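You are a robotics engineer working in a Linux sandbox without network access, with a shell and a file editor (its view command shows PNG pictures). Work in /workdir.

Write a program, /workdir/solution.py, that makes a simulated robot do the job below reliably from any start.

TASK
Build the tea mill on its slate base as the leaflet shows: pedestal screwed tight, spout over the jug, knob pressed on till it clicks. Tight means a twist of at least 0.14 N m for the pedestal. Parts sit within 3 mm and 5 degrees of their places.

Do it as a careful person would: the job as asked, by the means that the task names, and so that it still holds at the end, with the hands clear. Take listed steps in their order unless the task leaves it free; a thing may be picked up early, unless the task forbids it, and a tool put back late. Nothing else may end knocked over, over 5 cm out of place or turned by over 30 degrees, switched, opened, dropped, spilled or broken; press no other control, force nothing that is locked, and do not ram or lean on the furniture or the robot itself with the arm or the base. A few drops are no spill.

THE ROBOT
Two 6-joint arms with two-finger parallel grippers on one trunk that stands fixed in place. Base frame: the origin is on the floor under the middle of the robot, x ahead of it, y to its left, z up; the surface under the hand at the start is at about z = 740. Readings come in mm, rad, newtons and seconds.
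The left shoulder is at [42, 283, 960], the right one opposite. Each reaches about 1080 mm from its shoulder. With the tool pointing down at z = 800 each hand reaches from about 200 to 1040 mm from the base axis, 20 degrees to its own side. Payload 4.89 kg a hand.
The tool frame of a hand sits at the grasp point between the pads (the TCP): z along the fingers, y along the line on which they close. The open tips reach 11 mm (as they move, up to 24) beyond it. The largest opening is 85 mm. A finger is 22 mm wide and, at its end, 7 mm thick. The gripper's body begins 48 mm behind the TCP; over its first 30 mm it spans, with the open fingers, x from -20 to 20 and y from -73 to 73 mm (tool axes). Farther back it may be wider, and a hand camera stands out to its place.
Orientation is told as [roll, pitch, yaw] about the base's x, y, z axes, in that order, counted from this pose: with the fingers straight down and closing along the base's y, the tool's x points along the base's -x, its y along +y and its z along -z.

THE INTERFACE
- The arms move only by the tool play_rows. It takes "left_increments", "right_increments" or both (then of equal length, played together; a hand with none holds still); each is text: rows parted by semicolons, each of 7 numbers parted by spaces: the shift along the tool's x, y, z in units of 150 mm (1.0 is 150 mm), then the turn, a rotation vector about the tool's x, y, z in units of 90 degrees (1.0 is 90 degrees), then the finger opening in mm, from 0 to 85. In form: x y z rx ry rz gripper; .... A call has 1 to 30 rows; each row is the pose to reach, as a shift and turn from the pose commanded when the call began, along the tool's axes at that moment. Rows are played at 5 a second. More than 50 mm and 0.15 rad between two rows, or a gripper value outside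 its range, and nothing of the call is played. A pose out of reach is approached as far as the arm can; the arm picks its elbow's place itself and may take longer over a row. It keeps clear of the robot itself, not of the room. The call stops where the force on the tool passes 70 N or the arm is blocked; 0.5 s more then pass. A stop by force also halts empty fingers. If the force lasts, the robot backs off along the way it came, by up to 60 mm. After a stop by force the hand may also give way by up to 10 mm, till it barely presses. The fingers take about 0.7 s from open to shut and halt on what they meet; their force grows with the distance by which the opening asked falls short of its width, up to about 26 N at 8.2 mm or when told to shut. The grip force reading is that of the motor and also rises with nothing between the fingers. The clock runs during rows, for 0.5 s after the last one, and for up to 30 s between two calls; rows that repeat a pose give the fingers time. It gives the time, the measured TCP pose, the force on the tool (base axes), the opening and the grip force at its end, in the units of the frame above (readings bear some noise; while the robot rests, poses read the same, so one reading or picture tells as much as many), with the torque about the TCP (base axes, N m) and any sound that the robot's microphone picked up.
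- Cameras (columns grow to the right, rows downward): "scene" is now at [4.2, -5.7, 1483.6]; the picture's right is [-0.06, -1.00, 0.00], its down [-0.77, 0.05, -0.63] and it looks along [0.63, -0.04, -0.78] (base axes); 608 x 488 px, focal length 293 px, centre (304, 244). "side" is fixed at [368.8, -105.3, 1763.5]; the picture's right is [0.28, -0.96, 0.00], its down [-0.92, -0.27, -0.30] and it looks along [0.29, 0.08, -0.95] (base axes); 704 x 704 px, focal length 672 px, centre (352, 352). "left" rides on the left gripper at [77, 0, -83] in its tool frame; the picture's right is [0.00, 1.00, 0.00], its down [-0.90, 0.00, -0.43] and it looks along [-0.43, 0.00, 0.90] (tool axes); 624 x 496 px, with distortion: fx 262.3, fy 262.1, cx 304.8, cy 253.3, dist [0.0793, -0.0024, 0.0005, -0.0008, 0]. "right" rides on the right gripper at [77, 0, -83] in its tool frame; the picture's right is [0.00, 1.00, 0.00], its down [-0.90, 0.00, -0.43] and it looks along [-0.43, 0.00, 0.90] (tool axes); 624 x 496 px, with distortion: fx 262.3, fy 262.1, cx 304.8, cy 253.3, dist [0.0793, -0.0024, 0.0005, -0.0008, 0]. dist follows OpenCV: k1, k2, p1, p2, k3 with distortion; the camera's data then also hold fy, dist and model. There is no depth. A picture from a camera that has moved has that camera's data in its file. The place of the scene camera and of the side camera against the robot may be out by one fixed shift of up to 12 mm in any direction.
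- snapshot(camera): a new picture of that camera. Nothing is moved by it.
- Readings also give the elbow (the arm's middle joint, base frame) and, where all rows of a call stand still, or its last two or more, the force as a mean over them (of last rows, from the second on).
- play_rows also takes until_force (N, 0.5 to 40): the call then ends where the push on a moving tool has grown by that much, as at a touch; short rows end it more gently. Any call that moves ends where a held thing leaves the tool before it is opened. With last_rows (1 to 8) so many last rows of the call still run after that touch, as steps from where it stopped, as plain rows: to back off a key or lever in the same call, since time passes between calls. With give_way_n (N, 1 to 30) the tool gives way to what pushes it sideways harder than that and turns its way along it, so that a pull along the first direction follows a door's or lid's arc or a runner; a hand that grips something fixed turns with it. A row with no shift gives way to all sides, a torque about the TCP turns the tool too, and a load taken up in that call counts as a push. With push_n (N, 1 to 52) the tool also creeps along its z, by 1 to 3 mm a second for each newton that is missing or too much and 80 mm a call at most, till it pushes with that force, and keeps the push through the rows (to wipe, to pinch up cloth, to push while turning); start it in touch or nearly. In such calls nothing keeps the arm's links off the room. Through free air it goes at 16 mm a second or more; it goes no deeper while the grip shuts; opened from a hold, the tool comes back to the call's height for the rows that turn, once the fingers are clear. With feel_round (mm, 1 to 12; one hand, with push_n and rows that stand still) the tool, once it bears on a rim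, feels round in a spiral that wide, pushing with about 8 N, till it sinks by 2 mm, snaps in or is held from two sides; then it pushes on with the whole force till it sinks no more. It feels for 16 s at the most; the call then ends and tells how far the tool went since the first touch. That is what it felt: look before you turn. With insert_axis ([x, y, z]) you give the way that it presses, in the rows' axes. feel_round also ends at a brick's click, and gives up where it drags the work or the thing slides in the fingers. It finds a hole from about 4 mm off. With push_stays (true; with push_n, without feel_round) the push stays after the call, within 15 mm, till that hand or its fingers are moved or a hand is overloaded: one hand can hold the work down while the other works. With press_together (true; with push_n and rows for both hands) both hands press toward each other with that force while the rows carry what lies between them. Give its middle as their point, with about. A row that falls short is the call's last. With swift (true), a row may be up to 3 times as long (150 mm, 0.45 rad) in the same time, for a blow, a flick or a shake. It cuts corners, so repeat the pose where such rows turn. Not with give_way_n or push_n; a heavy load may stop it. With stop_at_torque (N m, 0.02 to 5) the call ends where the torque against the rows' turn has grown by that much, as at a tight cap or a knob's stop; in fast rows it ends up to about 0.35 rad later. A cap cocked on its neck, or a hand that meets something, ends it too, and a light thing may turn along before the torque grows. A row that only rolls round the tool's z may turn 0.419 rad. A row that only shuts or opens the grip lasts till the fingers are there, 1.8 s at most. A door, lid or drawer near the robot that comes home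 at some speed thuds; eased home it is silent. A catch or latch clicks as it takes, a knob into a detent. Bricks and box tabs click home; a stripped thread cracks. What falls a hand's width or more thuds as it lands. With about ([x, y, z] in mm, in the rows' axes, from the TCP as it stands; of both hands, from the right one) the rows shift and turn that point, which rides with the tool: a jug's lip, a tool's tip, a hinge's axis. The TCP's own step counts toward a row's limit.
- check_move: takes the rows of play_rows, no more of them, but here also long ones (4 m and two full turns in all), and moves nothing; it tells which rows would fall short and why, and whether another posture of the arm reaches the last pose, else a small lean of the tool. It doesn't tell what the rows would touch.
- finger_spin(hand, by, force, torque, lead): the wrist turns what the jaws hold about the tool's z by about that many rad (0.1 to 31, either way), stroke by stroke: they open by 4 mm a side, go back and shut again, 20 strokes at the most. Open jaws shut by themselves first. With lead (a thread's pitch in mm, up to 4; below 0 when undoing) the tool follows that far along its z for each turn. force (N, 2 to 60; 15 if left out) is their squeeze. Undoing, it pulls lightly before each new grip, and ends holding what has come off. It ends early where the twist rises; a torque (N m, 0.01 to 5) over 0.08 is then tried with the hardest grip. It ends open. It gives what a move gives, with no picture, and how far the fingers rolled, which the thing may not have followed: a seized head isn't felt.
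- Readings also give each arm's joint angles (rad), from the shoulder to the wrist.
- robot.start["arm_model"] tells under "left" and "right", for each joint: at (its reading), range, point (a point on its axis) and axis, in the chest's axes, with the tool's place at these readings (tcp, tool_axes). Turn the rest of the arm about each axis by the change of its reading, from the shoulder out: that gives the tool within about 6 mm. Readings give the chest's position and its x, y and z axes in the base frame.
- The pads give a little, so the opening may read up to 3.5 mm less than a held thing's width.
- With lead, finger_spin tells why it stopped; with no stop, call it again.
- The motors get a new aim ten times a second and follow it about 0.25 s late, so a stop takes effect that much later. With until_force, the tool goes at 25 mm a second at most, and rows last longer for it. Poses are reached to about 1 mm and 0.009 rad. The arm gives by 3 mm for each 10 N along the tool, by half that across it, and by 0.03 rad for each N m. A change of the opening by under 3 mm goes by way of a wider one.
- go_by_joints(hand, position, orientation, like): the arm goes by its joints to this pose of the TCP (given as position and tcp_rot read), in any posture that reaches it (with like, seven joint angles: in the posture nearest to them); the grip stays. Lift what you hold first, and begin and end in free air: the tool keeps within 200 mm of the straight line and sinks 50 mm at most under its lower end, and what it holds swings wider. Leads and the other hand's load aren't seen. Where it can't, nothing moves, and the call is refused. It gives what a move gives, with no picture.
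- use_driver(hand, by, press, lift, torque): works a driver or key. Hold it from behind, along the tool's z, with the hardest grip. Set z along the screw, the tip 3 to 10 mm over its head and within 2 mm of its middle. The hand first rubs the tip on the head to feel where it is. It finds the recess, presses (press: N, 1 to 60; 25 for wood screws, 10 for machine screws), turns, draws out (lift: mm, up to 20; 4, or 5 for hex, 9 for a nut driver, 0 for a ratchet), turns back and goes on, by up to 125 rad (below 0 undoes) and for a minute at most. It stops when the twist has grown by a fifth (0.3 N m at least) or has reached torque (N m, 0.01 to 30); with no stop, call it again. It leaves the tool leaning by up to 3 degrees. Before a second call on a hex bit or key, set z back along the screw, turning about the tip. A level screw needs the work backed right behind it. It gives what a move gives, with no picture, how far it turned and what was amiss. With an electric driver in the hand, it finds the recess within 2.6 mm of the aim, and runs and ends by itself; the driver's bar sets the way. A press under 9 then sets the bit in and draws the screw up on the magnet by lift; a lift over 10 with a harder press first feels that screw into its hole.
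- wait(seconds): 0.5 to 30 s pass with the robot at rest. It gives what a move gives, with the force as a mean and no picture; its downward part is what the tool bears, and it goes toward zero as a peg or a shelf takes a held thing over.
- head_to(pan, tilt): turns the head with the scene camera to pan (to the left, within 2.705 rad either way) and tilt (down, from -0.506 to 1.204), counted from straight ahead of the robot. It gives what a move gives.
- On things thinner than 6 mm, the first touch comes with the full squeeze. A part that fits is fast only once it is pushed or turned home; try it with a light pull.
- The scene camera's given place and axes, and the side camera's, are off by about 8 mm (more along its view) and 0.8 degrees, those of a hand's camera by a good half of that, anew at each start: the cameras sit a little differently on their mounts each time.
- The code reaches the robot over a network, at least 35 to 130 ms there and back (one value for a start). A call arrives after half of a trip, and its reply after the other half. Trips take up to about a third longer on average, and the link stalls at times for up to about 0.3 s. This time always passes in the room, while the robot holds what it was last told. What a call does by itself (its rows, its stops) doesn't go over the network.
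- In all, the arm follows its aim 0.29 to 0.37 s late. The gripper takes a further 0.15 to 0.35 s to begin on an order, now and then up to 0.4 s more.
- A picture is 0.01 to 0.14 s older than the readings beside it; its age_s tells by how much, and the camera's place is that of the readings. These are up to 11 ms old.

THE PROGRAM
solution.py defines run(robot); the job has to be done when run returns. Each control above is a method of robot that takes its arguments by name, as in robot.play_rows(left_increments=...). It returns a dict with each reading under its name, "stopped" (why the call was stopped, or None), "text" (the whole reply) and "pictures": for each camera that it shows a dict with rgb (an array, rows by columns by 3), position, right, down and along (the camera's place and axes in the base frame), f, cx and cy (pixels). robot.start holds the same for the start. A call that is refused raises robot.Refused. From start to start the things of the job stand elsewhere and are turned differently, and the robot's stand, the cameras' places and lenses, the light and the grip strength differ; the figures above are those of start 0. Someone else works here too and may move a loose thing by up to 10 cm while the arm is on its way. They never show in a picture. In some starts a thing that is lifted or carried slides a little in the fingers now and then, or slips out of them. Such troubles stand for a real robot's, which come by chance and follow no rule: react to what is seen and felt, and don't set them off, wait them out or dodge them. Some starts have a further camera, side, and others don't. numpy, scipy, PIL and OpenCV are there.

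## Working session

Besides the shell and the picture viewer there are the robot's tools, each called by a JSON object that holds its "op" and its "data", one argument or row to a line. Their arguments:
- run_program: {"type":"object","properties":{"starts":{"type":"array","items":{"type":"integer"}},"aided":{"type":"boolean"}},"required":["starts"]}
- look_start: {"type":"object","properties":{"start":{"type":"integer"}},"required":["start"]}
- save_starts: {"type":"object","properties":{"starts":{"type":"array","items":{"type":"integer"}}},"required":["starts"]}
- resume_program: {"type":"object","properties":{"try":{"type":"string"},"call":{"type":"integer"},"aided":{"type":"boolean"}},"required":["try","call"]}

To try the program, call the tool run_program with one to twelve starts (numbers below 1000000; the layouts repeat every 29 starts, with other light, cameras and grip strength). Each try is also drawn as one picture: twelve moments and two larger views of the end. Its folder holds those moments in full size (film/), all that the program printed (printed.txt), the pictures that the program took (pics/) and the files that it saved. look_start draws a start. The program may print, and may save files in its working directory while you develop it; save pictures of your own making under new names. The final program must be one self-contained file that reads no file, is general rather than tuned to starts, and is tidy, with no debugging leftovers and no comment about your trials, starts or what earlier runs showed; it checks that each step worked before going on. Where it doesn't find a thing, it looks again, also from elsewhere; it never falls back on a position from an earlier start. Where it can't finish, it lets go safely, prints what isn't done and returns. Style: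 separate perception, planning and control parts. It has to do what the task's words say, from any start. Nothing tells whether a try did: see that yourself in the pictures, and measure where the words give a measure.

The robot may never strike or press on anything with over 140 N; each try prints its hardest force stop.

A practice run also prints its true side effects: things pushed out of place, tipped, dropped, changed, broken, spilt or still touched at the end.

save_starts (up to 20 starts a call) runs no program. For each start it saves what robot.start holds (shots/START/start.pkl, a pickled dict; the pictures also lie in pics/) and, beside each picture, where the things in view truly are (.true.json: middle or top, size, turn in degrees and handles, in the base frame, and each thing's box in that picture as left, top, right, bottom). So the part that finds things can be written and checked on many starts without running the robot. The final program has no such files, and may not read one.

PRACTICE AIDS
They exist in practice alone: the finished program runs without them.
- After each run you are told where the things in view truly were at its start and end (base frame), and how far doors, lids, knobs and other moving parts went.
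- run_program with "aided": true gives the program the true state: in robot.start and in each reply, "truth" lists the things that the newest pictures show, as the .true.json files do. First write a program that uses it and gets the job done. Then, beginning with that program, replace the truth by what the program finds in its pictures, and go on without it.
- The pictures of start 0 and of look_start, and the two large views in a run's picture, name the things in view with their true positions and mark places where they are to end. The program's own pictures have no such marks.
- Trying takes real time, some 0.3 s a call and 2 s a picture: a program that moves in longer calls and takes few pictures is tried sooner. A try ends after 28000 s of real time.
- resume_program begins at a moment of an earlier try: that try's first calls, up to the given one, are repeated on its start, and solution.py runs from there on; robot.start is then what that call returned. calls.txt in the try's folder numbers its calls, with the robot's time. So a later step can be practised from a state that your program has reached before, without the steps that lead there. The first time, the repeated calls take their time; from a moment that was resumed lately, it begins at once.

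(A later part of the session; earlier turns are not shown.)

View /workdir/runs/020_start121/film.png

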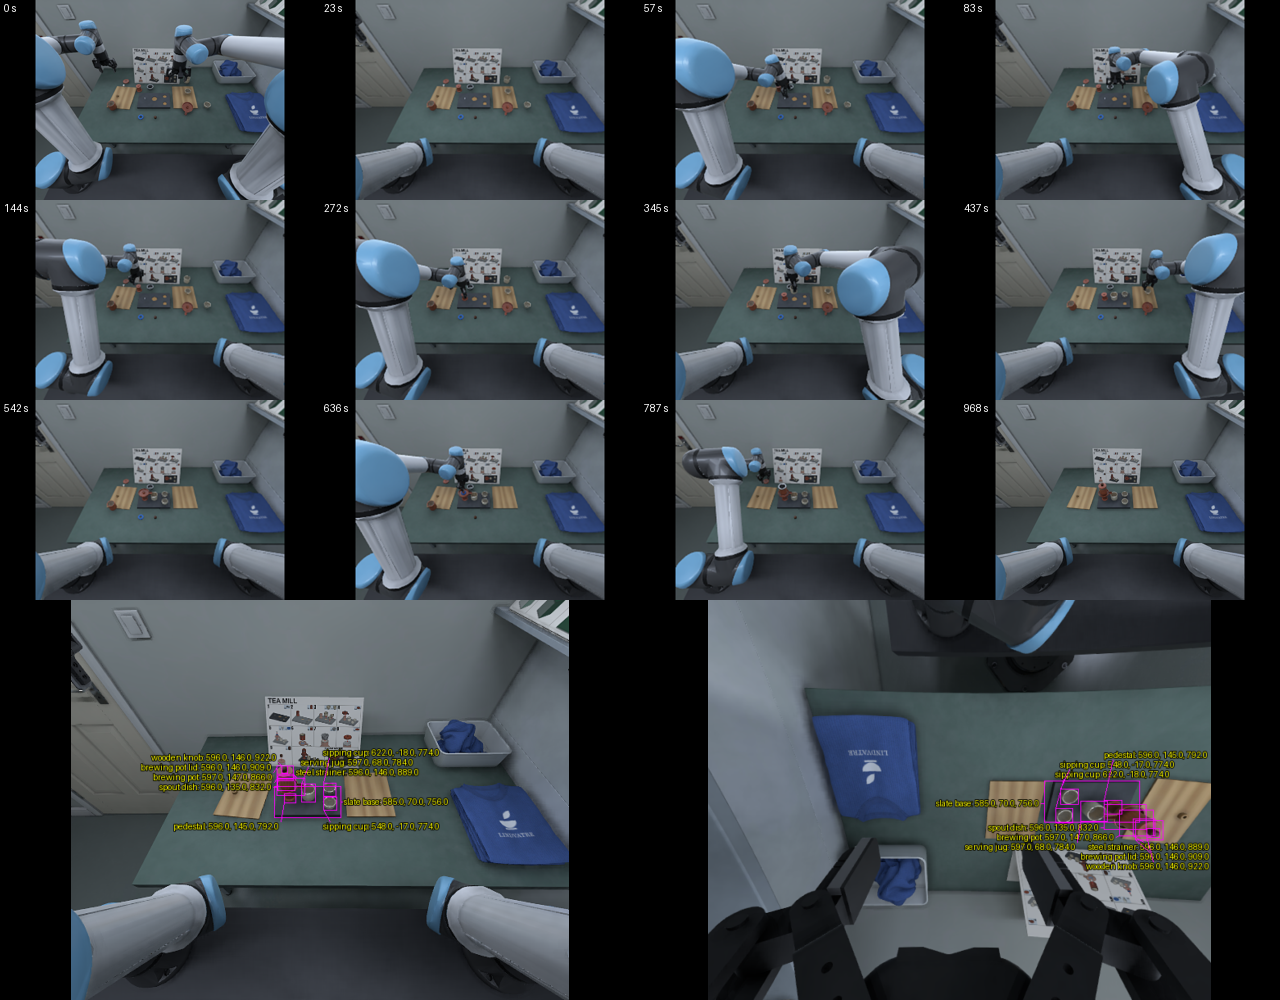

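```bash
cd /workdir && cat src/b_shapes.py
```

```text
# =============================================================================
# Catalogue: the shapes of the things, each in its own frame (z up, foot at 0)
# =============================================================================

COLOURS = ("table", "slate", "wood", "cork", "blue", "clay", "brown", "glaze", "grey")


class Lathe:
    """A body of revolution.

    The profile is a list of (radius, height) that runs outward along the
    underside, up the outside and back inward over the top. `lining` names the
    faces of another colour. Its outward corners show as edges, and so do the
    inward ones named in `creases`; or, if given, only those named in `drawn`.
    """
    CELL = 0.25
    MARGIN = 2.0

    def __init__(self, colour, profile, lining=None, creases=(), drawn=None):
        self.profile = np.array(profile, float)
        self.radius, self.height = self.profile.max(0)
        self._colours = [(lining or {}).get(face, colour) for face in range(len(profile))]
        self._steps = np.roll(self.profile, -1, 0) - self.profile
        self._normals = unit(self._steps[:, ::-1] * [1, -1])
        slant = np.arctan2(self._steps[:, 1], self._steps[:, 0])
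        bend = wrap(slant - np.roll(slant, 1))
        corners = drawn or (*np.flatnonzero((self.profile[:, 0] > 0) & (bend > 0)), *creases)
        counts = [int(np.clip(2.0 * self.profile[corner, 0], 16, 56)) for corner in corners]
        self._corner = np.repeat(corners, counts)
        self._ray = heading(np.concatenate([circle(count) for count in counts]))
        self._sharp, self._outward = np.abs(bend[self._corner]) > 0.7, bend[self._corner] > 0
        face, along = self._stations(3.0)
        outer = (self._normals[face, 0] > 0.1) & (self._steps[face, 1] > 2.5) & (drawn is None)
        self._side, self._side_at = face[outer], along[outer]
        self._solid = self._section()

    def _stations(self, spacing):
        """Points spread along the profile, and the faces that they lie on."""
        counts = np.ceil(norm(self._steps) / spacing).astype(int)
        face = np.repeat(np.arange(len(counts)), counts)
        share = np.concatenate([(np.arange(count) + 0.5) / count for count in counts])
        return face, self.profile[face] + share[:, None] * self._steps[face]

    def _section(self):
        """Bitmap of the half section, slightly thinned so that rays may graze it."""
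        size = ((self.profile.max(0) + 2 * self.MARGIN) / self.CELL).astype(int)
        outline = np.where(self.profile[:, :1] > 0, self.profile, self.profile - [self.MARGIN, 0])
        section = np.zeros(size[::-1], np.uint8)
        cv2.fillPoly(section, [np.round((outline + self.MARGIN) / self.CELL).astype(np.int32)], 1)
        return cv2.erode(section, np.ones((4, 4), np.uint8), anchor=(2, 2)) > 0

    def _look_up(self, section, points):
        rows, columns = section.shape
        column = ((np.hypot(points[..., 0], points[..., 1]) + self.MARGIN) / self.CELL).astype(int)
        row = ((points[..., 2] + self.MARGIN) / self.CELL).astype(int)
        return section[row.clip(0, rows - 1), column.clip(0, columns - 1)]

    def encloses(self, points):
        """Which points lie in the body or in its hollow."""
        return self._look_up(np.maximum.accumulate(self._solid[:, ::-1], 1)[:, ::-1], points)

    def hides(self, points, eye):
        """Which points the body hides from the eye."""
        middle = UP * self.height / 2
        reach = np.hypot(self.radius, self.height / 2)
        sight = unit(eye - points)
        along = ((middle - points) * sight).sum(1)
        half = np.sqrt(np.maximum(reach ** 2 - norm(middle - points) ** 2 + along ** 2, 0))
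        near, far = np.maximum(along - half, 0.8), along + half
        crossing = np.flatnonzero(far > near)
        hidden = np.zeros(len(points), bool)
        if len(crossing):
            depth = np.linspace(near[crossing], far[crossing], int(reach) + 8, axis=1)
            path = points[crossing, None] + sight[crossing, None] * depth[..., None]
            hidden[crossing] = self._look_up(self._solid, path).any(1)
        return hidden

    def edges(self, eye):
        """Points and directions of the outlines and creases that face the eye."""
        radius, height = self.profile[self._corner].T
        outward, upward = self._ray @ eye - radius, eye[2] - height
        facing = [self._normals[face, 0] * outward + self._normals[face, 1] * upward > 0
                  for face in (self._corner - 1, self._corner)]
        shown = np.where(facing[0] == facing[1], facing[0] & self._sharp, self._outward)
        points = [(self._ray * radius[:, None] + UP * height[:, None])[shown]]
        tangents = [(self._ray[:, [1, 0, 2]] * [-1, 1, 0])[shown]]
        (radius, height), (normal_r, normal_z) = self._side_at.T, self._normals[self._side].T
        cosine = ((normal_r * radius - normal_z * (eye[2] - height))
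                  / (normal_r * (np.hypot(eye[0], eye[1]) + 1e-6)))
        grazed = np.abs(cosine) < 1
        for sign in (1, -1):
            ray = heading(np.arctan2(eye[1], eye[0]) + sign * np.arccos(cosine.clip(-1, 1)))
            points.append((ray * radius[:, None] + UP * height[:, None])[grazed])
            tangents.append((UP * normal_r[:, None] - ray * normal_z[:, None])[grazed])
        return np.concatenate(points), np.concatenate(tangents)

    @cached_property
    def surface(self):
        """Points all over the body, with their normals and colours."""
        spacing = np.clip(self.radius / 6, 2.0, 4.0)
        face, along = self._stations(spacing)
        counts = np.ceil(2 * np.pi * along[:, 0] / spacing).astype(int)
        ray = heading(np.concatenate([circle(count) for count in counts if count]))
        face, along = np.repeat(face, counts), np.repeat(along, counts, 0)
        return (ray * along[:, :1] + UP * along[:, 1:],
                ray * self._normals[face, :1] + UP * self._normals[face, 1:],
                np.array([COLOURS.index(colour) for colour in self._colours])[face])


class Block:
    """A box between two corners. One that is not `opaque` has seats sunk into it."""

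    def __init__(self, colour, low, high, spacing, opaque=True):
        self.low, self.high = np.array(low, float), np.array(high, float)
        self.opaque = opaque
        ticks = [np.linspace(a, b, 2 * int(np.ceil((b - a) / spacing)) + 1)[1::2] for a, b in zip(low, high)]
        ends = [((a, -1), (b, 1)) for a, b in zip(low, high)]
        eye, edges, faces = np.eye(3), [], []
        for i, j, k in ((0, 1, 2), (1, 2, 0), (2, 0, 1)):
            for level, sign in ends[j]:
                edges += [(eye[i] * tick + eye[j] * level + eye[k] * other, eye[i], eye[j] * sign, eye[k] * way)
                          for tick in ticks[i] for other, way in ends[k]]
                faces += [(eye[i] * tick + eye[j] * level + eye[k] * other, eye[j] * sign)
                          for tick in ticks[i] for other in ticks[k]]
        self._points, self._tangents, *self._sides = np.array(edges).transpose(1, 0, 2)
        self.surface = (*np.array(faces).transpose(1, 0, 2), np.full(len(faces), COLOURS.index(colour)))

    def hides(self, points, eye):
        if not self.opaque:
            return np.zeros(len(points), bool)
        return crosses_boxes(points, eye, np.array([[self.low + 0.4, self.high - 0.4]]))

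    def edges(self, eye):
        sight = unit(eye - self._points)
        shown = np.maximum(*((sight * side).sum(1) for side in self._sides)) > 0.05
        return self._points[shown], self._tangents[shown]


@dataclass(frozen=True, eq=False)
class Shape:
    """How a thing looks: its pieces, each with its pose; the first is its body."""
    name: str
    pieces: tuple

    @property
    def body(self):
        return self.pieces[0][0]

    @property
    def round(self):
        return len(self.pieces) == 1 and isinstance(self.body, Lathe)

    @cached_property
    def surface(self):
        parts = [(pose.outward(piece.surface[0]), piece.surface[1] @ pose.axes.T, piece.surface[2])
                 for piece, pose in self.pieces]
        return tuple(map(np.concatenate, zip(*parts)))

    def hides(self, points, eye):
        return np.any([piece.hides(pose.inward(points), pose.inward(eye)) for piece, pose in self.pieces], 0)

    def edges(self, eye):
        """Points and directions of the edges that an eye at this place sees."""
        found = [(piece.edges(pose.inward(eye)), pose) for piece, pose in self.pieces]
        points = np.concatenate([pose.outward(edges[0]) for edges, pose in found])
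        tangents = np.concatenate([edges[1] @ pose.axes.T for edges, pose in found])
        seen = ~self.hides(points, eye)
        return points[seen], tangents[seen]


def shape_of(name, *pieces):
    return Shape(name, tuple(piece if isinstance(piece, tuple) else (piece, Pose()) for piece in pieces))


def recess(centre, radius):
    """A cork-floored seat sunk into the slate."""
    profile = [(0, SEAT_FLOOR - 2), (radius + 6, SEAT_FLOOR - 2), (radius + 6, SLATE_TOP), (radius, SLATE_TOP),
               (radius - 1.4, SEAT_FLOOR), (0, SEAT_FLOOR)]
    return Lathe("slate", profile, lining={4: "cork"}, drawn=(3, 4)), level_pose(*centre)


SLATE_TOP, SEAT_FLOOR, BOARD_TOP = 20.0, 16.0, 8.0
STUD_AT, JUG_AT, CUPS_AT = (-75.0, 12.0), (3.0, 12.0), ((88.0, 37.0), (88.0, -37.0))
BOSS_OFFSET = 50.0

SLATE = shape_of(
    "slate base", Block("slate", (-130, -75, 0), (130, 75, SLATE_TOP), 6, opaque=False),
    (Lathe("grey", [(0, 18), (4, 18), (4, 30.5), (3, 32), (0, 32)]), level_pose(*STUD_AT)),
    recess(JUG_AT, 22.3), *(recess(centre, 15.6) for centre in CUPS_AT))
BOARD = shape_of("board", Block("wood", (-95, -120, 0), (95, 120, BOARD_TOP), 6, opaque=False))
BOSS = shape_of("boss", Lathe("wood", [(5.5, 0), (11, 0), (11, 13), (5.5, 13)]))
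LEAFLET = shape_of(
    "leaflet", (Block("grey", (0, -210, 0), (1.5, 210, 297), 12), Pose(axes=turn([0, 0.47, 0]))),
    Block("grey", (10, -205, 0), (193, 205, 1), 60))

PEDESTAL = shape_of("pedestal", Lathe("clay", [
    (0, 12), (4.2, 12), (4.2, 0), (23.8, 0), (24, 5), (17.7, 10), (17.6, 46), (21.7, 53), (21.9, 55.8),
    (7.7, 56), (7.8, 62.5), (0, 64)]))
JUG = shape_of("jug", Lathe("glaze", [
    (0, 0), (20, 0), (20, 5), (26.4, 11.7), (28, 55.9), (24.8, 55.9), (24, 13), (14, 7), (0, 7)]))
CUP = shape_of("cup", Lathe("glaze", [
    (0, 0), (13.2, 0), (13.2, 5), (20.3, 11), (23.8, 21.8), (25, 35.9), (21.9, 35.9), (21, 22), (17, 12),
    (10, 8), (0, 8)]))
DISH = shape_of("spout dish", Lathe("clay", [
    (0, 0), (24, 0), (40.9, 9.2), (41.8, 22.2), (38.5, 22.2), (38, 13), (9.8, 13), (8.7, 30.9), (5.1, 30.9),
    (5, 18), (0, 18)], creases=(5, 6)),
    Block("clay", (42, 5.5, 11), (62.6, 8.4, 21.6), 2), Block("clay", (42, -8.4, 11), (62.6, -5.5, 21.6), 2))
RING = shape_of("seal ring", Lathe("blue", [(10.8, 0.2), (19.4, 0.3), (19.9, 8), (10.5, 8)]))
CORE = shape_of("valve core", Lathe("grey", [(0, 0), (3.2, 0), (3.5, 11), (7.6, 11), (7.8, 24.7), (0, 26)]))
POT = shape_of("pot", Lathe("clay", [
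    (11.5, 0), (27, 0), (28.5, 3.8), (28.9, 57.6), (25.3, 57.6), (24.5, 8), (10.8, 6)],
    lining={4: "glaze", 5: "glaze"}))
STRAINER = shape_of("strainer", Lathe("grey", [
    (0, 0), (23.5, 0), (24, 22), (28.5, 21.8), (28.7, 30.8), (22.5, 30.8), (22, 2), (0, 2)]))
LID = shape_of("lid", Lathe("clay", [
    (0, 0), (20.8, 0), (21, 6), (28.5, 6), (28.8, 13.8), (4, 14), (3.8, 21.7), (0, 22)]))
KNOB = shape_of("knob", Lathe("brown", [
    (0, 9), (4.2, 9), (4.2, 0), (9.0, 0), (10.35, 14.5), (7.25, 20), (0, 20)]))


@dataclass(frozen=True, eq=False)
class Thing:
    """A shape at a pose, and how the pictures bore that out.

    Of its `edges` (points in view) the share `support` was seen, and of its
    surface the share `likeness` had the right colour.
    """
    shape: Shape
    pose: Pose
    edges: int = 0
    support: float = 0.0
    likeness: float = 0.0

    def at(self, pose):
        return replace(self, pose=pose)

    @property
    def quality(self):
        return self.support * self.likeness

    @property
    def evidence(self):
        """How surely the thing is there; glare may have spoilt some of its colour."""
        return self.support * np.sqrt(self.likeness)

    @property
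    def evident(self):
        """Whether a thing that was expected here shows."""
        return self.evidence > 0.42

    @cached_property
    def points(self):
        return self.pose.outward(self.shape.surface[0])

    @cached_property
    def middle(self):
        if isinstance(self.shape.body, Lathe):
            return self.pose.outward(UP * self.shape.body.height / 2)
        return self.points.mean(0)

    @cached_property
    def top(self):
        return float(self.points[:, 2].max())

    @cached_property
    def reach(self):
        return float(norm(self.points - self.middle).max())

    def hides(self, points, eye):
        return self.shape.hides(self.pose.inward(points), self.pose.inward(eye))


def joined(first, others):
    """One thing made of several, in the frame of the first."""
    pieces = [(piece, first.pose.inverse() @ thing.pose @ pose)
              for thing in (first, *others) for piece, pose in thing.shape.pieces]
    return Thing(Shape(first.shape.name, tuple(pieces)), first.pose)


@dataclass(frozen=True, eq=False)
class Part:
    """A part of the mill: where it goes and how it is taken."""
    name: str
    shape: Shape
    base: object        # the part that it goes on; None for the slate
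    seat: tuple         # the place of its foot in the frame of that base
    entry: float        # how far above its seat it begins to mate
    width: float        # where the fingers take it when it stands,
    tips: float         # with their tips this far above its foot
    waist: tuple        # height and width at which they take it when it lies
    fastening: str = ""
    heel: tuple = ()    # the same when it is upside down, if its waist is too low then


def leaflet_steps():
    """The parts in the order in which the leaflet fits them."""
    pedestal = Part("pedestal", PEDESTAL, None, (*STUD_AT, SLATE_TOP), 12, 44, 42, (28, 35), "screw")
    jug = Part("jug", JUG, None, (*JUG_AT, SEAT_FLOOR), 4, 56, 36, (32, 55))
    cups = [Part(f"cup {number}", CUP, None, (*centre, SEAT_FLOOR), 4, 50, 21, (25, 49))
            for number, centre in enumerate(CUPS_AT, 1)]
    dish = Part("spout dish", DISH, pedestal, (0, 0, 56), 8, 19, 14.5, (15, 84))
    ring = Part("seal ring", RING, dish, (0, 0, 13), 18, 40, 1.5, (4, 40))
    core = Part("valve core", CORE, dish, (0, 0, 20), 11, 16, 13.5, (18, 16))
    pot = Part("pot", POT, dish, (0, 0, 21), 25, 58, 35, (32, 58))
    strainer = Part("strainer", STRAINER, pot, (0, 0, 36), 22, 58, 23, (24, 58), heel=(4, 47.5))
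    lid = Part("lid", LID, strainer, (0, 0, 25), 6, 58, 7, (10, 58))
    knob = Part("knob", KNOB, lid, (0, 0, 14), 8, 20, 4, (12, 20), "snap")
    return (pedestal, jug, *cups, dish, ring, core, pot, strainer, lid, knob)


PARTS = leaflet_steps()
SPOUT_DISH = next(part for part in PARTS if part.shape is DISH)
```

```bash
cd /workdir && cat src/e_scene.py
```

```text
# =============================================================================
# Perception: what is known of the table and the things on it
# =============================================================================

TABLE_HEIGHT = 740.0
TABLE_AREA = (np.array([180.0, -800.0]), np.array([1100.0, 720.0]))
CLUTTER_HEIGHT = 130.0
# A wall shelf overhangs the table's right end: its box, with y counted from the table's left edge.
SHELF = np.array([(100.0, -1600.0, 1215.0), (1200.0, -1230.0, 2000.0)])
TRAVEL_HEIGHT = 88.0               # of the hand's lowest point over the table: above any loose part
BERTH = 170.0                      # this near the mill, which may be shifted, the hand keeps above its top
LEANING = 0.6                      # a part tilted by more than this counts as lying
SLATE_SUPPORT = 0.45               # with less than this the slate counts as moved


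class Scene:
    """The table, the slate with the parts `built` on it, and the parts that lie `loose`.

    For a part that has gone astray, `last_seen` tells where to look first;
    `refuted` are the finds that a close look didn't bear out.
    """

    def __init__(self):
        self.table = TABLE_HEIGHT
        self.slate = self.leaflet = self.boss = None
        self.boards, self.loose, self.built = [], {}, {}
        self.last_seen, self.refuted = {}, []
        self.shelf, self.wall = SHELF + [0, 640, 0], 970.0
        self.clutter = np.zeros((0, 3))
        self.bare_spots = np.zeros((0, 2))
        self._open_cells = None

    def floor(self, places):
        """The height of the table, or of the slab that lies on it, at places (x, y)."""
        height = np.full(np.shape(places)[:-1], self.table)
        points = np.concatenate([places, height[..., None]], -1)
        for slab in (*self.boards, self.slate):
            corner = slab.shape.body.high
            height[(np.abs(slab.pose.inward(points)[..., :2]) < corner[:2]).all(-1)] = self.table + corner[2]
        return height

    def standing(self, *but):
        """The things that may hide others, but for the given parts."""
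        parts = [thing for part, thing in (*self.loose.items(), *self.built.items()) if part not in but]
        return [thing for thing in (self.leaflet, self.boss, *parts) if thing]

    def solids(self, *but):
        return [self.slate, *self.boards, *self.standing(*but)]

    @property
    def stud(self):
        return self.slate.pose.outward([*STUD_AT, SLATE_TOP])

    def near_mill(self, place):
        return norm((place - self.stud)[:2]) < BERTH

    def headroom(self, place):
        """The height above which the hand and its load pass over a place."""
        tops = []
        if self.near_mill(place):
            unseen = max((part.shape.body.height for part in self.last_seen), default=0)
            tops = [thing.top + 15 + unseen for thing in self.built.values()]
            tops += [thing.top + 15 for thing in self.loose.values() if self.near_mill(thing.middle)]
        return max([self.table + TRAVEL_HEIGHT, *tops])

    def missing(self):
        return [part for part in PARTS if part not in self.built]

    def lies(self, part):
        return part in self.loose and self.loose[part].pose.tilt > LEANING

    def covered(self, part):
        """Whether other parts are stacked over a built one."""
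        return part.shape not in (JUG, CUP) and any(
            later.base and later in self.built for later in PARTS[PARTS.index(part) + 1:])

    def seat(self, part):
        """Where a part belongs: level on the part below it, turned as the slate is.

        It is drawn a little toward the stud's axis, so that the play of the joints doesn't add up.
        """
        if not part.base:
            return self.slate.pose @ level_pose(*part.seat)
        below = (self.built[part.base].pose if part.base in self.built else self.seat(part.base)).origin
        drift = (self.stud - below) * [1, 1, 0]
        return level_pose(*(below + unit(drift) * min(norm(drift) / 2, 0.7) + part.seat), self.slate.pose.yaw)

    def misfit(self, part, thing):
        """How far a thing is from a part's seat: sideways, upward, and by what angle."""
        step = self.seat(part).inverse() @ thing.pose
        return float(norm(step.origin[:2])), float(step.origin[2]), max(step.tilt, abs(step.yaw) * (part.shape is DISH))

    def on_thread(self, part):
        """Whether a loose part has been started on its stud."""
        if part.fastening != "screw":
            return False
        aside, above, _ = self.misfit(part, self.loose[part])
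        return aside < 3 and above < 7

    def note_built(self, part, thing):
        """Take a part as fitted; it is level and at its seat's height."""
        self.loose.pop(part, None)
        self.built[part] = thing.at(level_pose(*thing.pose.origin[:2], self.seat(part).origin[2], thing.pose.yaw))

    def lose(self, part, place):
        self.loose.pop(part, None)
        self.built.pop(part, None)
        self.last_seen[part] = np.array(place, float)

    def rule_out(self, place):
        """Take note that the table isn't bare here."""
        self.bare_spots = self.bare_spots[norm(self.bare_spots - place[:2]) > 70]

    def lay_out(self, pictures):
        """Find the slate, the boards and the leaflet in views of the whole table; tells if the slate is there."""
        self.slate = find_slate(SLATE, pictures, TABLE_AREA, self.table)
        self.boards = find_boards(pictures, TABLE_AREA, self.table)
        self.leaflet = find_leaflet(pictures, TABLE_AREA, self.table)
        return self.slate is not None

    def calibrate(self, cameras, slates, pictures):
        """Calibrate on sightings of the slate, the newest last, and on the boards in views of the whole table."""
        self.table, things = calibrate(cameras, slates + [(board, pictures) for board in self.boards], self.table)
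        self.slate, *self.boards = things[len(slates) - 1:]
        if self.leaflet:
            lowered = self.leaflet.pose.shifted(UP * (self.table - self.leaflet.pose.origin[2]))
            self.leaflet = fit(self.leaflet.at(lowered), pictures, SLIDING)

    def map_table(self, pictures):
        """Find the table's edges, its clutter and its bare spots in views of the whole table."""
        seen = ColourMap(pictures, TABLE_AREA, self.floor, obstacles=self.standing(*PARTS))
        top = table_cells(seen)
        far_edge, left_edge = seen.cells[top].max(0) + TABLE_MARGIN
        self.shelf, self.wall = np.minimum(self.shelf, SHELF + [0, left_edge, 0]), far_edge - 10
        covered = (seen.share("table", "wood")[0] < 0.5) & (seen.floor < self.table + 4)
        foreign = ndimage.binary_dilation(ndimage.binary_opening(covered, np.ones((27, 27))), None, 8, covered)
        self._open_cells = top & ~ndimage.binary_dilation(foreign, iterations=2)
        rim = seen.cells[top & foreign & ~ndimage.binary_erosion(foreign)][::2]
        rim = np.c_[rim, np.full(len(rim), self.table)]
        if self.leaflet:
            self._open_cells &= ~self._behind_leaflet(seen.cells, 12, 15)
            rim = rim[~self._behind_leaflet(rim[:, :2], 30, 90)]
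        self.clutter = np.concatenate([rim + UP * height for height in np.linspace(10, CLUTTER_HEIGHT, 6)])
        self.bare_spots = seen.cells[ndimage.distance_transform_edt(self._open_cells) * CELL > 50][::23]

    def _behind_leaflet(self, places, front, side):
        """Which places (x, y) lie under or behind the leaflet, or within these margins of it."""
        local = (places - self.leaflet.pose.origin[:2]) @ self.leaflet.pose.axes[:2, :2]
        return (local[..., 0] > -front) & (np.abs(local[..., 1]) < LEAFLET.body.high[1] + side)

    def search(self, parts, pictures, area=TABLE_AREA):
        """Look for parts in an area of the table: the larger ones first, and once more for any missed."""
        seen = ColourMap(pictures, area, self.floor, LEVELS, self.standing(*PARTS)[:1] + list(self.built.values()))
        index = np.round((seen.cells - TABLE_AREA[0]) / CELL).astype(int).transpose(2, 0, 1)
        allowed = ndimage.map_coordinates(self._open_cells, index, order=0)
        for part in set(parts) & set(self.loose):
            self.lose(part, self.loose[part].middle)
        parts = sorted(parts, key=lambda part: -len(part.shape.surface[0]) * part.shape.body.radius)
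        for part in parts * min(len(parts), 2):
            others = self.standing()
            doubts = sum(norm(seen.cells - find.middle[:2]) < 30 for find in self.refuted if find.shape is part.shape)
            cells = allowed & (doubts < 2)
            thing = part not in self.loose and find_part(part.shape, seen, cells, pictures, others, others)
            if thing:
                self._note_loose(part, thing, showing(thing, pictures))
        self.boss = self.boss or find_boss(self.boards, pictures, self.standing())

    def search_above(self, part, pictures):
        """Look for a part on its own seat and on the other parts, near where it was last seen."""
        place, others = self.last_seen[part], self.standing()
        supports = [thing for thing in (*self.built.values(), *self.loose.values())
                    if norm((thing.middle - place)[:2]) < 220 and len(showing(thing, pictures)) > 1]
        found = []
        if self.near_mill(place) and (not part.base or part.base in self.built):
            found.append(find_at_seat(part, self.seat(part), pictures, others))
        for support in sorted(supports, key=lambda thing: norm(thing.middle - place)):
            if not any(thing and thing.quality > SURE for thing in found):
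                found.append(find_on_top(part.shape, support, pictures, others))
        thing = best_of(filter(None, found))
        if thing:
            self._note_loose(part, thing, showing(thing, pictures))

    def _note_loose(self, part, thing, pictures):
        """Keep a freely fitted part: standing on the floor, or else level, if it shows about as well so."""
        height, obstacles, plainer = UP * thing.shape.body.height, self.standing(part), []
        if thing.shape is RING and thing.pose.tilt > np.pi / 2:
            thing = thing.at(thing.pose @ Pose(height, turn([np.pi, 0, 0])))
        if thing.pose.tilt < LEANING:
            level = Pose(thing.middle - height / 2, swing(thing.pose.axis, UP) @ thing.pose.axes)
            level = fit(thing.at(level), pictures, LEVEL, (3,) + NARROW, obstacles)
            drops = self.table + np.array([0, BOARD_TOP, SLATE_TOP]) - level.pose.origin[2]
            plainer = [fit(level.at(level.pose.shifted(UP * drop)), pictures, SLIDING, NARROW, obstacles)
                       for drop in drops if abs(drop) < 3] + [level]
        self.loose[part] = plainest(*plainer, thing)
        self.last_seen.pop(part, None)

    def refit(self, part, pictures):
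        """Fit a loose part anew in close views, or forget it unless all of them show it; tells which."""
        obstacles = self.standing(part)
        thing = refined(self.loose[part], pictures, obstacles)
        if all(judged(thing, [picture], obstacles).evident for picture in pictures):
            self._note_loose(part, thing, pictures)
        else:
            self.refuted.append(self.loose[part])
            self.lose(part, self.loose[part].middle)
        return part in self.loose

    def notice_moves(self, pictures, *but):
        """Forget the loose parts whose places these pictures show to be empty."""
        for part, thing in list(self.loose.items()):
            obstacles = self.standing(part)
            views = [picture for picture in pictures if picture.shows(thing.points[::9], obstacles).mean() > 0.9]
            if part not in but and views and colour_likeness(thing, views[-1:], obstacles) < 0.45:
                self.lose(part, thing.middle)

    def track_slate(self, pictures):
        """Follow the slate with all that is built on it; tells whether these pictures show it."""
        build = joined(self.slate, self.built.values())
        obstacles = self.standing(*self.built)
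        found = fit(build, pictures, SLIDING, WIDE, obstacles)
        if min(judged(found, [picture], obstacles).support for picture in pictures) < SLATE_SUPPORT:
            found = find_slate(build.shape, pictures, square(build.pose.origin, 300), self.table)
            if not found or judged(found, pictures[-1:], obstacles).support < SLATE_SUPPORT:
                return False
        motion = found.pose @ build.pose.inverse()
        self.slate = self.slate.at(found.pose)
        self.built = {part: thing.at(motion @ thing.pose) for part, thing in self.built.items()}
        return True

    def refit_built(self, part, pictures):
        """Fit a built part's place and turn anew; gives it as these pictures show it."""
        thing = fit(self.built[part], pictures, SEATED, WIDE, self.standing(part))
        if thing.evident:
            self.built[part] = thing
        return thing

    def spout_error(self, dish, pictures):
        """Find anew where the built dish's spout points; gives the angle by which it is off."""
        self.built[dish] = with_spout(self.built[dish], pictures, self.standing(dish), SEATED)
        return self.misfit(dish, self.built[dish])[2]

    def check_seated(self, part, pictures):
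        """Fit a part that was let go on its seat, and take it as built if it sits right."""
        obstacles = self.standing(part)
        thing = refined(self.loose[part], pictures, obstacles)
        aside, above, angle = self.misfit(part, thing)
        if not thing.evident:
            self.lose(part, thing.middle)
        elif aside < 2.6 and abs(above) < 3 and angle < 0.05 + 0.8 / part.shape.body.radius:
            self.note_built(part, thing)
        else:
            self.loose[part] = thing
        return part in self.built

    def recheck(self, pictures):
        """Take as not fitted the uncovered parts that these pictures show to have left their seats."""
        for part, thing in list(self.built.items()):
            rim, obstacles = thing.points[thing.points[:, 2] > thing.top - 3], self.standing(part)
            views = [picture for picture in pictures if picture.shows(rim, obstacles).mean() > 0.6]
            if len(views) > 1 and not part.fastening and not self.covered(part):
                thing = self.refit_built(part, views)
                if not thing.evident or thing.support < 0.6 or self.misfit(part, thing)[0] > 2.6:
                    self.loose[part] = self.built.pop(part)
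                    self.check_seated(part, views)


def in_hand(held, picture):
    """Where a held part is in the tool's frame now, or None if the picture doesn't show it.

    One picture tells little of distance. So along the line of sight the part is put where it has
    slid straight down, or where it has kept its height if that would be next to no slide.
    """
    expected = held.at(picture.tool @ held.pose)
    free = shaken(fit(expected, [picture], (4, 4, 4, 0.1, 0.1, 0.2), WIDE), [picture])
    if not free.evident:
        return None
    slid = best_of(fit(expected.at(expected.pose.shifted(-UP * drop)), [picture], GRIPPED, NARROW)
                   for drop in (0, 2.5, 5, 7.5))
    sight, shift = unit(slid.middle - picture.pose.origin), slid.middle - expected.middle
    along = (shift[:2] @ sight[:2]) / max(sight[:2] @ sight[:2], 0.05)
    if shift[2] - along * sight[2] > -1.8:
        along = shift[2] / min(sight[2], -0.2)
    slid = fit(slid.at(slid.pose.shifted(-sight * along)), [picture], GRIPPED, NARROW)
    seen = plainest(slid, free)
    return seen.at(picture.tool.inverse() @ seen.pose)
```

```bash
cd /workdir && cat src/c_fit.py
```

```text
# =============================================================================
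# Perception: pictures, and fitting shapes to their edges
# =============================================================================

CAMERA_IN_TOOL = np.array([76.8, 0.0, -83.4])

# Colours as log(red / green), log(blue / green) and log brightness, each less
# that of the table top: (colour, weight, middle, spread).
TINTS = (
    ("table", 1.0, (0.00, 0.00, -0.10), (0.022, 0.020, 0.35)),
    ("slate", 1.0, (0.10, 0.10, -0.25), (0.020, 0.020, 0.30)),
    ("wood", 1.0, (0.34, -0.26, 0.22), (0.026, 0.032, 0.28)),
    ("cork", 0.5, (0.38, -0.34, 0.22), (0.020, 0.020, 0.25)),
    ("blue", 1.0, (-0.33, 0.51, 0.00), (0.130, 0.090, 0.45)),
    ("clay", 0.2, (0.53, -0.06, 0.14), (0.055, 0.035, 0.25)),
    ("clay", 0.5, (0.65, -0.22, -0.46), (0.085, 0.070, 0.30)),
    ("clay", 0.3, (0.62, -0.11, 0.05), (0.040, 0.035, 0.25)),
    ("brown", 0.2, (0.53, -0.30, -0.93), (0.045, 0.075, 0.33)),
    ("brown", 0.6, (0.43, -0.14, -0.64), (0.065, 0.050, 0.47)),
    ("glaze", 0.2, (0.29, -0.12, -0.10), (0.070, 0.040, 0.30)),
    ("glaze", 0.8, (0.21, -0.08, 0.10), (0.038, 0.030, 0.32)),
    ("grey", 0.5, (0.13, 0.05, -0.19), (0.028, 0.032, 0.45)),
    ("grey", 0.5, (0.16, 0.02, 0.54), (0.032, 0.032, 0.35)),
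)
MISTAKEN_FOR = {"clay": ("brown",), "brown": ("clay",), "glaze": ("grey",), "grey": ("glaze", "slate"),
                "wood": ("cork",), "cork": ("wood",), "slate": ("grey",)}
KINSHIP = np.array([[1.0 if seen == colour else 0.4 * (seen in MISTAKEN_FOR.get(colour, ()))
                     for seen in COLOURS] for colour in COLOURS], np.float32)


def fingertip(gap):
    """How far the fingertips reach beyond the TCP at this opening."""
    return float(np.interp(gap, [0, 20, 40, 58, 70, 85], [24.0, 23.9, 22.4, 19.4, 16.2, 10.8]))


def gripper_boxes(gap):
    """The gripper as boxes (low corner, high corner) in the tool frame."""
    tip, inner = fingertip(gap), gap / 2
    finger = np.array([[(-11, inner, tip - 38), (11, inner + 7.5, tip)],
                       [(-9, inner, tip - 40), (9, inner + 14, tip - 8)],
                       [(-19, inner + 2, tip - 58), (19, inner + 26, tip - 36)],
                       [(-20, min(inner, 14), -80), (20, 52 + gap / 4, tip - 54)]])
    mirrored = finger * [1, -1, 1]
    palm = [[(-34, -38, -142), (34, 38, -50)]]
    return np.concatenate([finger, np.sort(mirrored, 1), palm])


def sample(image, pixels):
    """Image values at pixel places of the form (rows, columns, 2)."""
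    pixels = pixels.astype(np.float32)
    return cv2.remap(image, pixels[..., 0], pixels[..., 1], cv2.INTER_LINEAR, borderMode=cv2.BORDER_REPLICATE)


def tints_of(rgb):
    red, green, blue = np.log(cv2.GaussianBlur(rgb.astype(np.float32), (0, 0), 0.8) + 8).transpose(2, 0, 1)
    return np.stack([red - green, blue - green, (red + green + blue) / 3], -1)


class Camera:
    """What is learnt about a hand camera: the error of its mount, and how it renders the table."""

    def __init__(self):
        self.error = np.zeros(6)
        self.table_tint = np.zeros(3, np.float32)

    def balance(self, pictures):
        """Take the commonest tint of views over the whole table as the table's."""
        tints = np.concatenate([tints_of(picture.rgb)[:picture.size[1] // 2:3, ::3].reshape(-1, 3)
                                for picture in pictures])
        counts, reds, blues = np.histogram2d(*tints[:, :2].T, 100, [(-0.5, 0.0), (-0.25, 0.25)])
        red, blue = np.unravel_index(ndimage.gaussian_filter(counts, 2).argmax(), counts.shape)
        table = tints[norm(tints[:, :2] - [reds[red], blues[blue]]) < 0.03]
        self.table_tint = np.median(table, 0)


class Picture:
    """One picture of a hand camera, with the tool's pose and what it held."""

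    def __init__(self, shot, camera, tool, gap, held=None):
        self.rgb = np.asarray(shot["rgb"])
        self.camera, self.tool, self.held = camera, tool, held
        self.focal = np.array([shot["f"], shot.get("fy", shot["f"])], float)
        self.centre = np.array([shot["cx"], shot["cy"]], float)
        self.distortion = np.array(shot.get("dist", np.zeros(5)), float)
        self.size = np.array(self.rgb.shape[1::-1])
        told = np.stack([shot["right"], shot["down"], shot["along"]], 1)
        self.nominal = Pose(tool.outward(CAMERA_IN_TOOL), Rotation.from_matrix(told).as_matrix())
        self.boxes = gripper_boxes(gap)

    @property
    def pose(self):
        return self.nominal.twisted(self.camera.error)

    @cached_property
    def tone(self):
        return cv2.GaussianBlur(np.log(self.rgb.astype(np.float32) + 30), (0, 0), 0.6)

    @cached_property
    def colours(self):
        """For each pixel, how likely each of COLOURS is."""
        tints = tints_of(self.rgb) - self.camera.table_tint
        odds = np.zeros((*tints.shape[:2], len(COLOURS)), np.float32)
        for colour, weight, middle, spread in TINTS:
            distance = np.square((tints - np.float32(middle)) / np.float32(spread)) @ np.ones(3, np.float32)
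            odds[..., COLOURS.index(colour)] += weight / np.prod(spread) * (1 + distance / 8) ** -5.5
        return (odds / odds.sum(-1, keepdims=True)).astype(np.float16)

    def project(self, points):
        """Pixel places of points; those behind or far beside the view land outside."""
        local = self.pose.inward(points).astype(points.dtype)
        depth = np.maximum(local[..., 2], 1e-3)
        x, y = (local[..., 0] / depth).clip(-2.5, 2.5), (local[..., 1] / depth).clip(-2.5, 2.5)
        k1, k2, p1, p2, k3 = self.distortion.tolist()
        r2 = x * x + y * y
        radial = 1 + r2 * (k1 + r2 * (k2 + r2 * k3))
        bent = np.stack([x * radial + 2 * p1 * x * y + p2 * (r2 + 2 * x * x),
                         y * radial + p1 * (r2 + 2 * y * y) + 2 * p2 * x * y], -1)
        return bent * self.focal + self.centre

    def frames(self, pixels, margin=4):
        return ((pixels > margin) & (pixels < self.size - 1 - margin)).all(-1)

    def shows(self, points, obstacles=()):
        """Which points are in the picture and hidden neither by the hand nor by an obstacle."""
        eye = self.pose.origin
        shown = self.frames(self.project(points))
        shown[shown] = ~crosses_boxes(self.tool.inward(points[shown]), self.tool.inward(eye), self.boxes)
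        for thing in (*obstacles, *([self.held] if self.held else [])):
            shown[shown] = ~thing.hides(points[shown], eye)
        return shown

    def free_pixels(self, obstacles):
        """Mask of the pixels that show neither the hand nor one of the obstacles."""
        mask = np.ones(self.rgb.shape[:2], np.float32)
        corners = np.array(np.meshgrid(*[np.linspace(0, 1, 4)] * 3)).reshape(3, -1).T
        clouds = [self.tool.outward(low + corners * (high - low)) for low, high in self.boxes]
        clouds += [thing.points for thing in (*obstacles, *([self.held] if self.held else []))]
        for cloud in clouds:
            cloud = cloud[self.pose.inward(cloud)[:, 2] > 5]
            if len(cloud):
                cv2.fillConvexPoly(mask, cv2.convexHull(self.project(cloud).astype(np.int32)), 0)
        return cv2.erode(mask, np.ones((5, 5), np.uint8), borderType=cv2.BORDER_CONSTANT, borderValue=0)


def visible_edges(thing, picture, obstacles=()):
    """A thing's edge points in view: places, pixels, pixel normals, pixels per mm of shift."""
    points, tangents = thing.shape.edges(thing.pose.inward(picture.pose.origin))
    points, tangents = thing.pose.outward(points), tangents @ thing.pose.axes.T
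    shown = picture.shows(points, obstacles)
    points, tangents = points[shown], tangents[shown]
    nudged = picture.project(points[:, None] + np.r_[np.zeros((1, 3)), 0.1 * np.eye(3)])
    pixels, slopes = nudged[:, 0], (nudged[:, 1:] - nudged[:, :1]) / 0.1
    normals = unit(np.einsum("ni,nij->nj", tangents, slopes))[:, ::-1] * [1, -1]
    return points, pixels, normals, np.einsum("nij,nj->ni", slopes, normals)


def find_edges(picture, pixels, normals, blur):
    """Offset along each normal of the likeliest edge within about `blur` pixels, and its clarity."""
    step = 0.5
    reach = np.ceil((2.2 * blur + 1) / step)
    offsets = np.arange(-reach - 1, reach + 2) * step
    beside = normals[:, ::-1] * [1, -1]
    line = pixels[:, None] + normals[:, None] * offsets[:, None]
    tones = sum(sample(picture.tone, line + shift * beside[:, None]) for shift in (-1, 0, 1)) / 3
    change = (tones[:, 2:] - tones[:, :-2]) / (2 * step)
    grey = change.mean(-1, keepdims=True)
    strength = np.sqrt(grey[..., 0] ** 2 + 2.0 * ((change - grey) ** 2).sum(-1))
    left, middle, right = strength[:, :-2], strength[:, 1:-1], strength[:, 2:]
    peak = (middle > left) & (middle >= right)
    place = offsets[2:-2] + 0.5 * step * (left - right) / np.where(peak, left - 2 * middle + right, -1)
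    clarity = np.where(peak, middle ** 2 / (middle ** 2 + 0.04 ** 2), 0)
    best = (clarity * np.exp(-0.5 * (place / blur) ** 2)).argmax(1)
    rows = np.arange(len(pixels))
    return place[rows, best], clarity[rows, best]


@dataclass
class EdgeMatches:
    """Edge points of a model against the edges found near them in one picture."""
    points: np.ndarray
    slopes: np.ndarray
    offsets: np.ndarray
    clarity: np.ndarray

    def weights(self, blur):
        return self.clarity / (1 + (self.offsets / (0.7 * blur)) ** 2) / EDGE_NOISE ** 2

    def rates(self, frame):
        """Change of the points' pixel offsets for a twist of this frame that carries them."""
        return np.c_[self.slopes @ frame.axes, np.cross(self.points - frame.origin, self.slopes) @ frame.axes]

    @property
    def hits(self):
        return np.minimum(2 * self.clarity, 1) * np.exp(-0.5 * (self.offsets / 0.8) ** 2)


def match_edges(thing, picture, blur, obstacles=()):
    """Match a thing's edges; at close range in coarser units than pixels, as no shape is that exact."""
    points, pixels, normals, slopes = visible_edges(thing, picture, obstacles)
    if not len(points):
        return EdgeMatches(points, slopes, np.zeros(0), np.zeros(0))
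    scale = max(1.0, 0.6 * np.median(norm(slopes)))
    offsets, clarity = find_edges(picture, pixels, normals, blur * scale)
    return EdgeMatches(points, slopes / scale, offsets / scale, clarity)


def colour_likeness(thing, pictures, obstacles=()):
    """The share of a thing's visible surface that has its colours in the pictures."""
    _, normals, colours = thing.shape.surface
    pick = slice(None, None, 1 + len(colours) // 700)
    points, normals, colours = thing.points[pick], normals[pick] @ thing.pose.axes.T, colours[pick]
    agreed, total = 0.0, 1.0
    for picture in pictures:
        area = (unit(picture.pose.origin - points) * normals).sum(1)
        seen = area > 0.15
        seen[seen] = picture.shows(points[seen], (thing, *obstacles))
        column, row = np.round(picture.project(points[seen])).astype(int).T
        agreed += area[seen] @ (picture.colours[row, column] * KINSHIP[colours[seen]]).sum(1)
        total += area[seen].sum()
    return float(agreed / total)


def judged(thing, pictures, obstacles=()):
    """The thing with its support and likeness in these pictures."""
    hits = [hit for picture in pictures for hit in match_edges(thing, picture, 1, obstacles).hits.tolist()]
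    return replace(thing, edges=len(hits), support=sum(hits) / (len(hits) + 5),
                   likeness=colour_likeness(thing, pictures, obstacles))


EDGE_NOISE = 1.5
FREE = (20, 20, 20, 0.5, 0.5, 0.5)
LEVEL = (20, 20, 20, 1e-4, 1e-4, 0.5)
SLIDING = (20, 20, 1e-2, 1e-4, 1e-4, 0.5)
SEATED = (2, 2, 1e-2, 1e-4, 1e-4, 0.2)
GRIPPED = (1, 1, 0.15, 0.008, 0.008, 0.2)
ROUGH, WIDE, NARROW = (8, 8, 6, 4, 4, 3, 2, 2, 1.4, 1, 1), (4, 4, 3, 3, 2, 2, 1.4, 1, 1), (2, 2, 1.4, 1, 1)


def fit(thing, pictures, spread=FREE, blurs=WIDE, obstacles=()):
    """Move a thing till its edges lie on the pictures' edges.

    `spread` tells how far it may stray from its given pose, along and about
    its own axes; `blurs` how far off the edges are sought, round by round.
    """
    prior = thing.pose
    stiffness = np.diag(1 / np.array(spread, float) ** 2)
    if thing.shape.round:
        stiffness[5, 5] = 1e8
    for blur in blurs:
        normal, pull = stiffness.copy(), stiffness @ thing.pose.twist_to(prior)
        for picture in pictures:
            match = match_edges(thing, picture, blur, obstacles)
            rates = match.rates(thing.pose)
            weighted = rates.T * match.weights(blur)
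            normal += weighted @ rates
            pull += weighted @ match.offsets
        thing = thing.at(thing.pose.twisted(np.linalg.solve(normal, pull)))
    return judged(thing, pictures, obstacles)


def calibrate(cameras, sightings, table):
    """Fit the cameras' mounts, the table's height and things that lie flat on it, all together.

    Each sighting is a thing and the pictures that show it. Gives the height and the things.
    """
    things, start = [thing for thing, _ in sightings], table
    first_camera = 1 + 3 * len(things)
    spread = np.r_[3, np.tile((30, 30, 0.5), len(things)), np.tile((5, 5, 10, 0.012, 0.012, 0.012), len(cameras))]
    stiffness = np.diag(1 / spread ** 2)
    for blur in ROUGH + (1,):
        normal = stiffness.copy()
        pull = -stiffness @ np.concatenate([[table - start], np.zeros(3 * len(things)), *(c.error for c in cameras)])
        for index, (thing, (_, pictures)) in enumerate(zip(things, sightings)):
            for picture in pictures:
                match = match_edges(thing, picture, blur)
                rates = np.c_[match.rates(thing.pose)[:, [2, 0, 1, 5]], -match.rates(picture.pose)]
                columns = np.r_[0, 1 + 3 * index + np.arange(3),
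                                first_camera + 6 * cameras.index(picture.camera) + np.arange(6)]
                weighted = rates.T * match.weights(blur)
                normal[np.ix_(columns, columns)] += weighted @ rates
                pull[columns] += weighted @ match.offsets
        steps = np.linalg.solve(normal, pull)
        table += steps[0]
        things = [thing.at(thing.pose @ level_pose(x, y, steps[0], yaw))
                  for thing, (x, y, yaw) in zip(things, steps[1:first_camera].reshape(-1, 3))]
        for camera, step in zip(cameras, steps[first_camera:].reshape(-1, 6)):
            camera.error = camera.error + step
    return table, things
```

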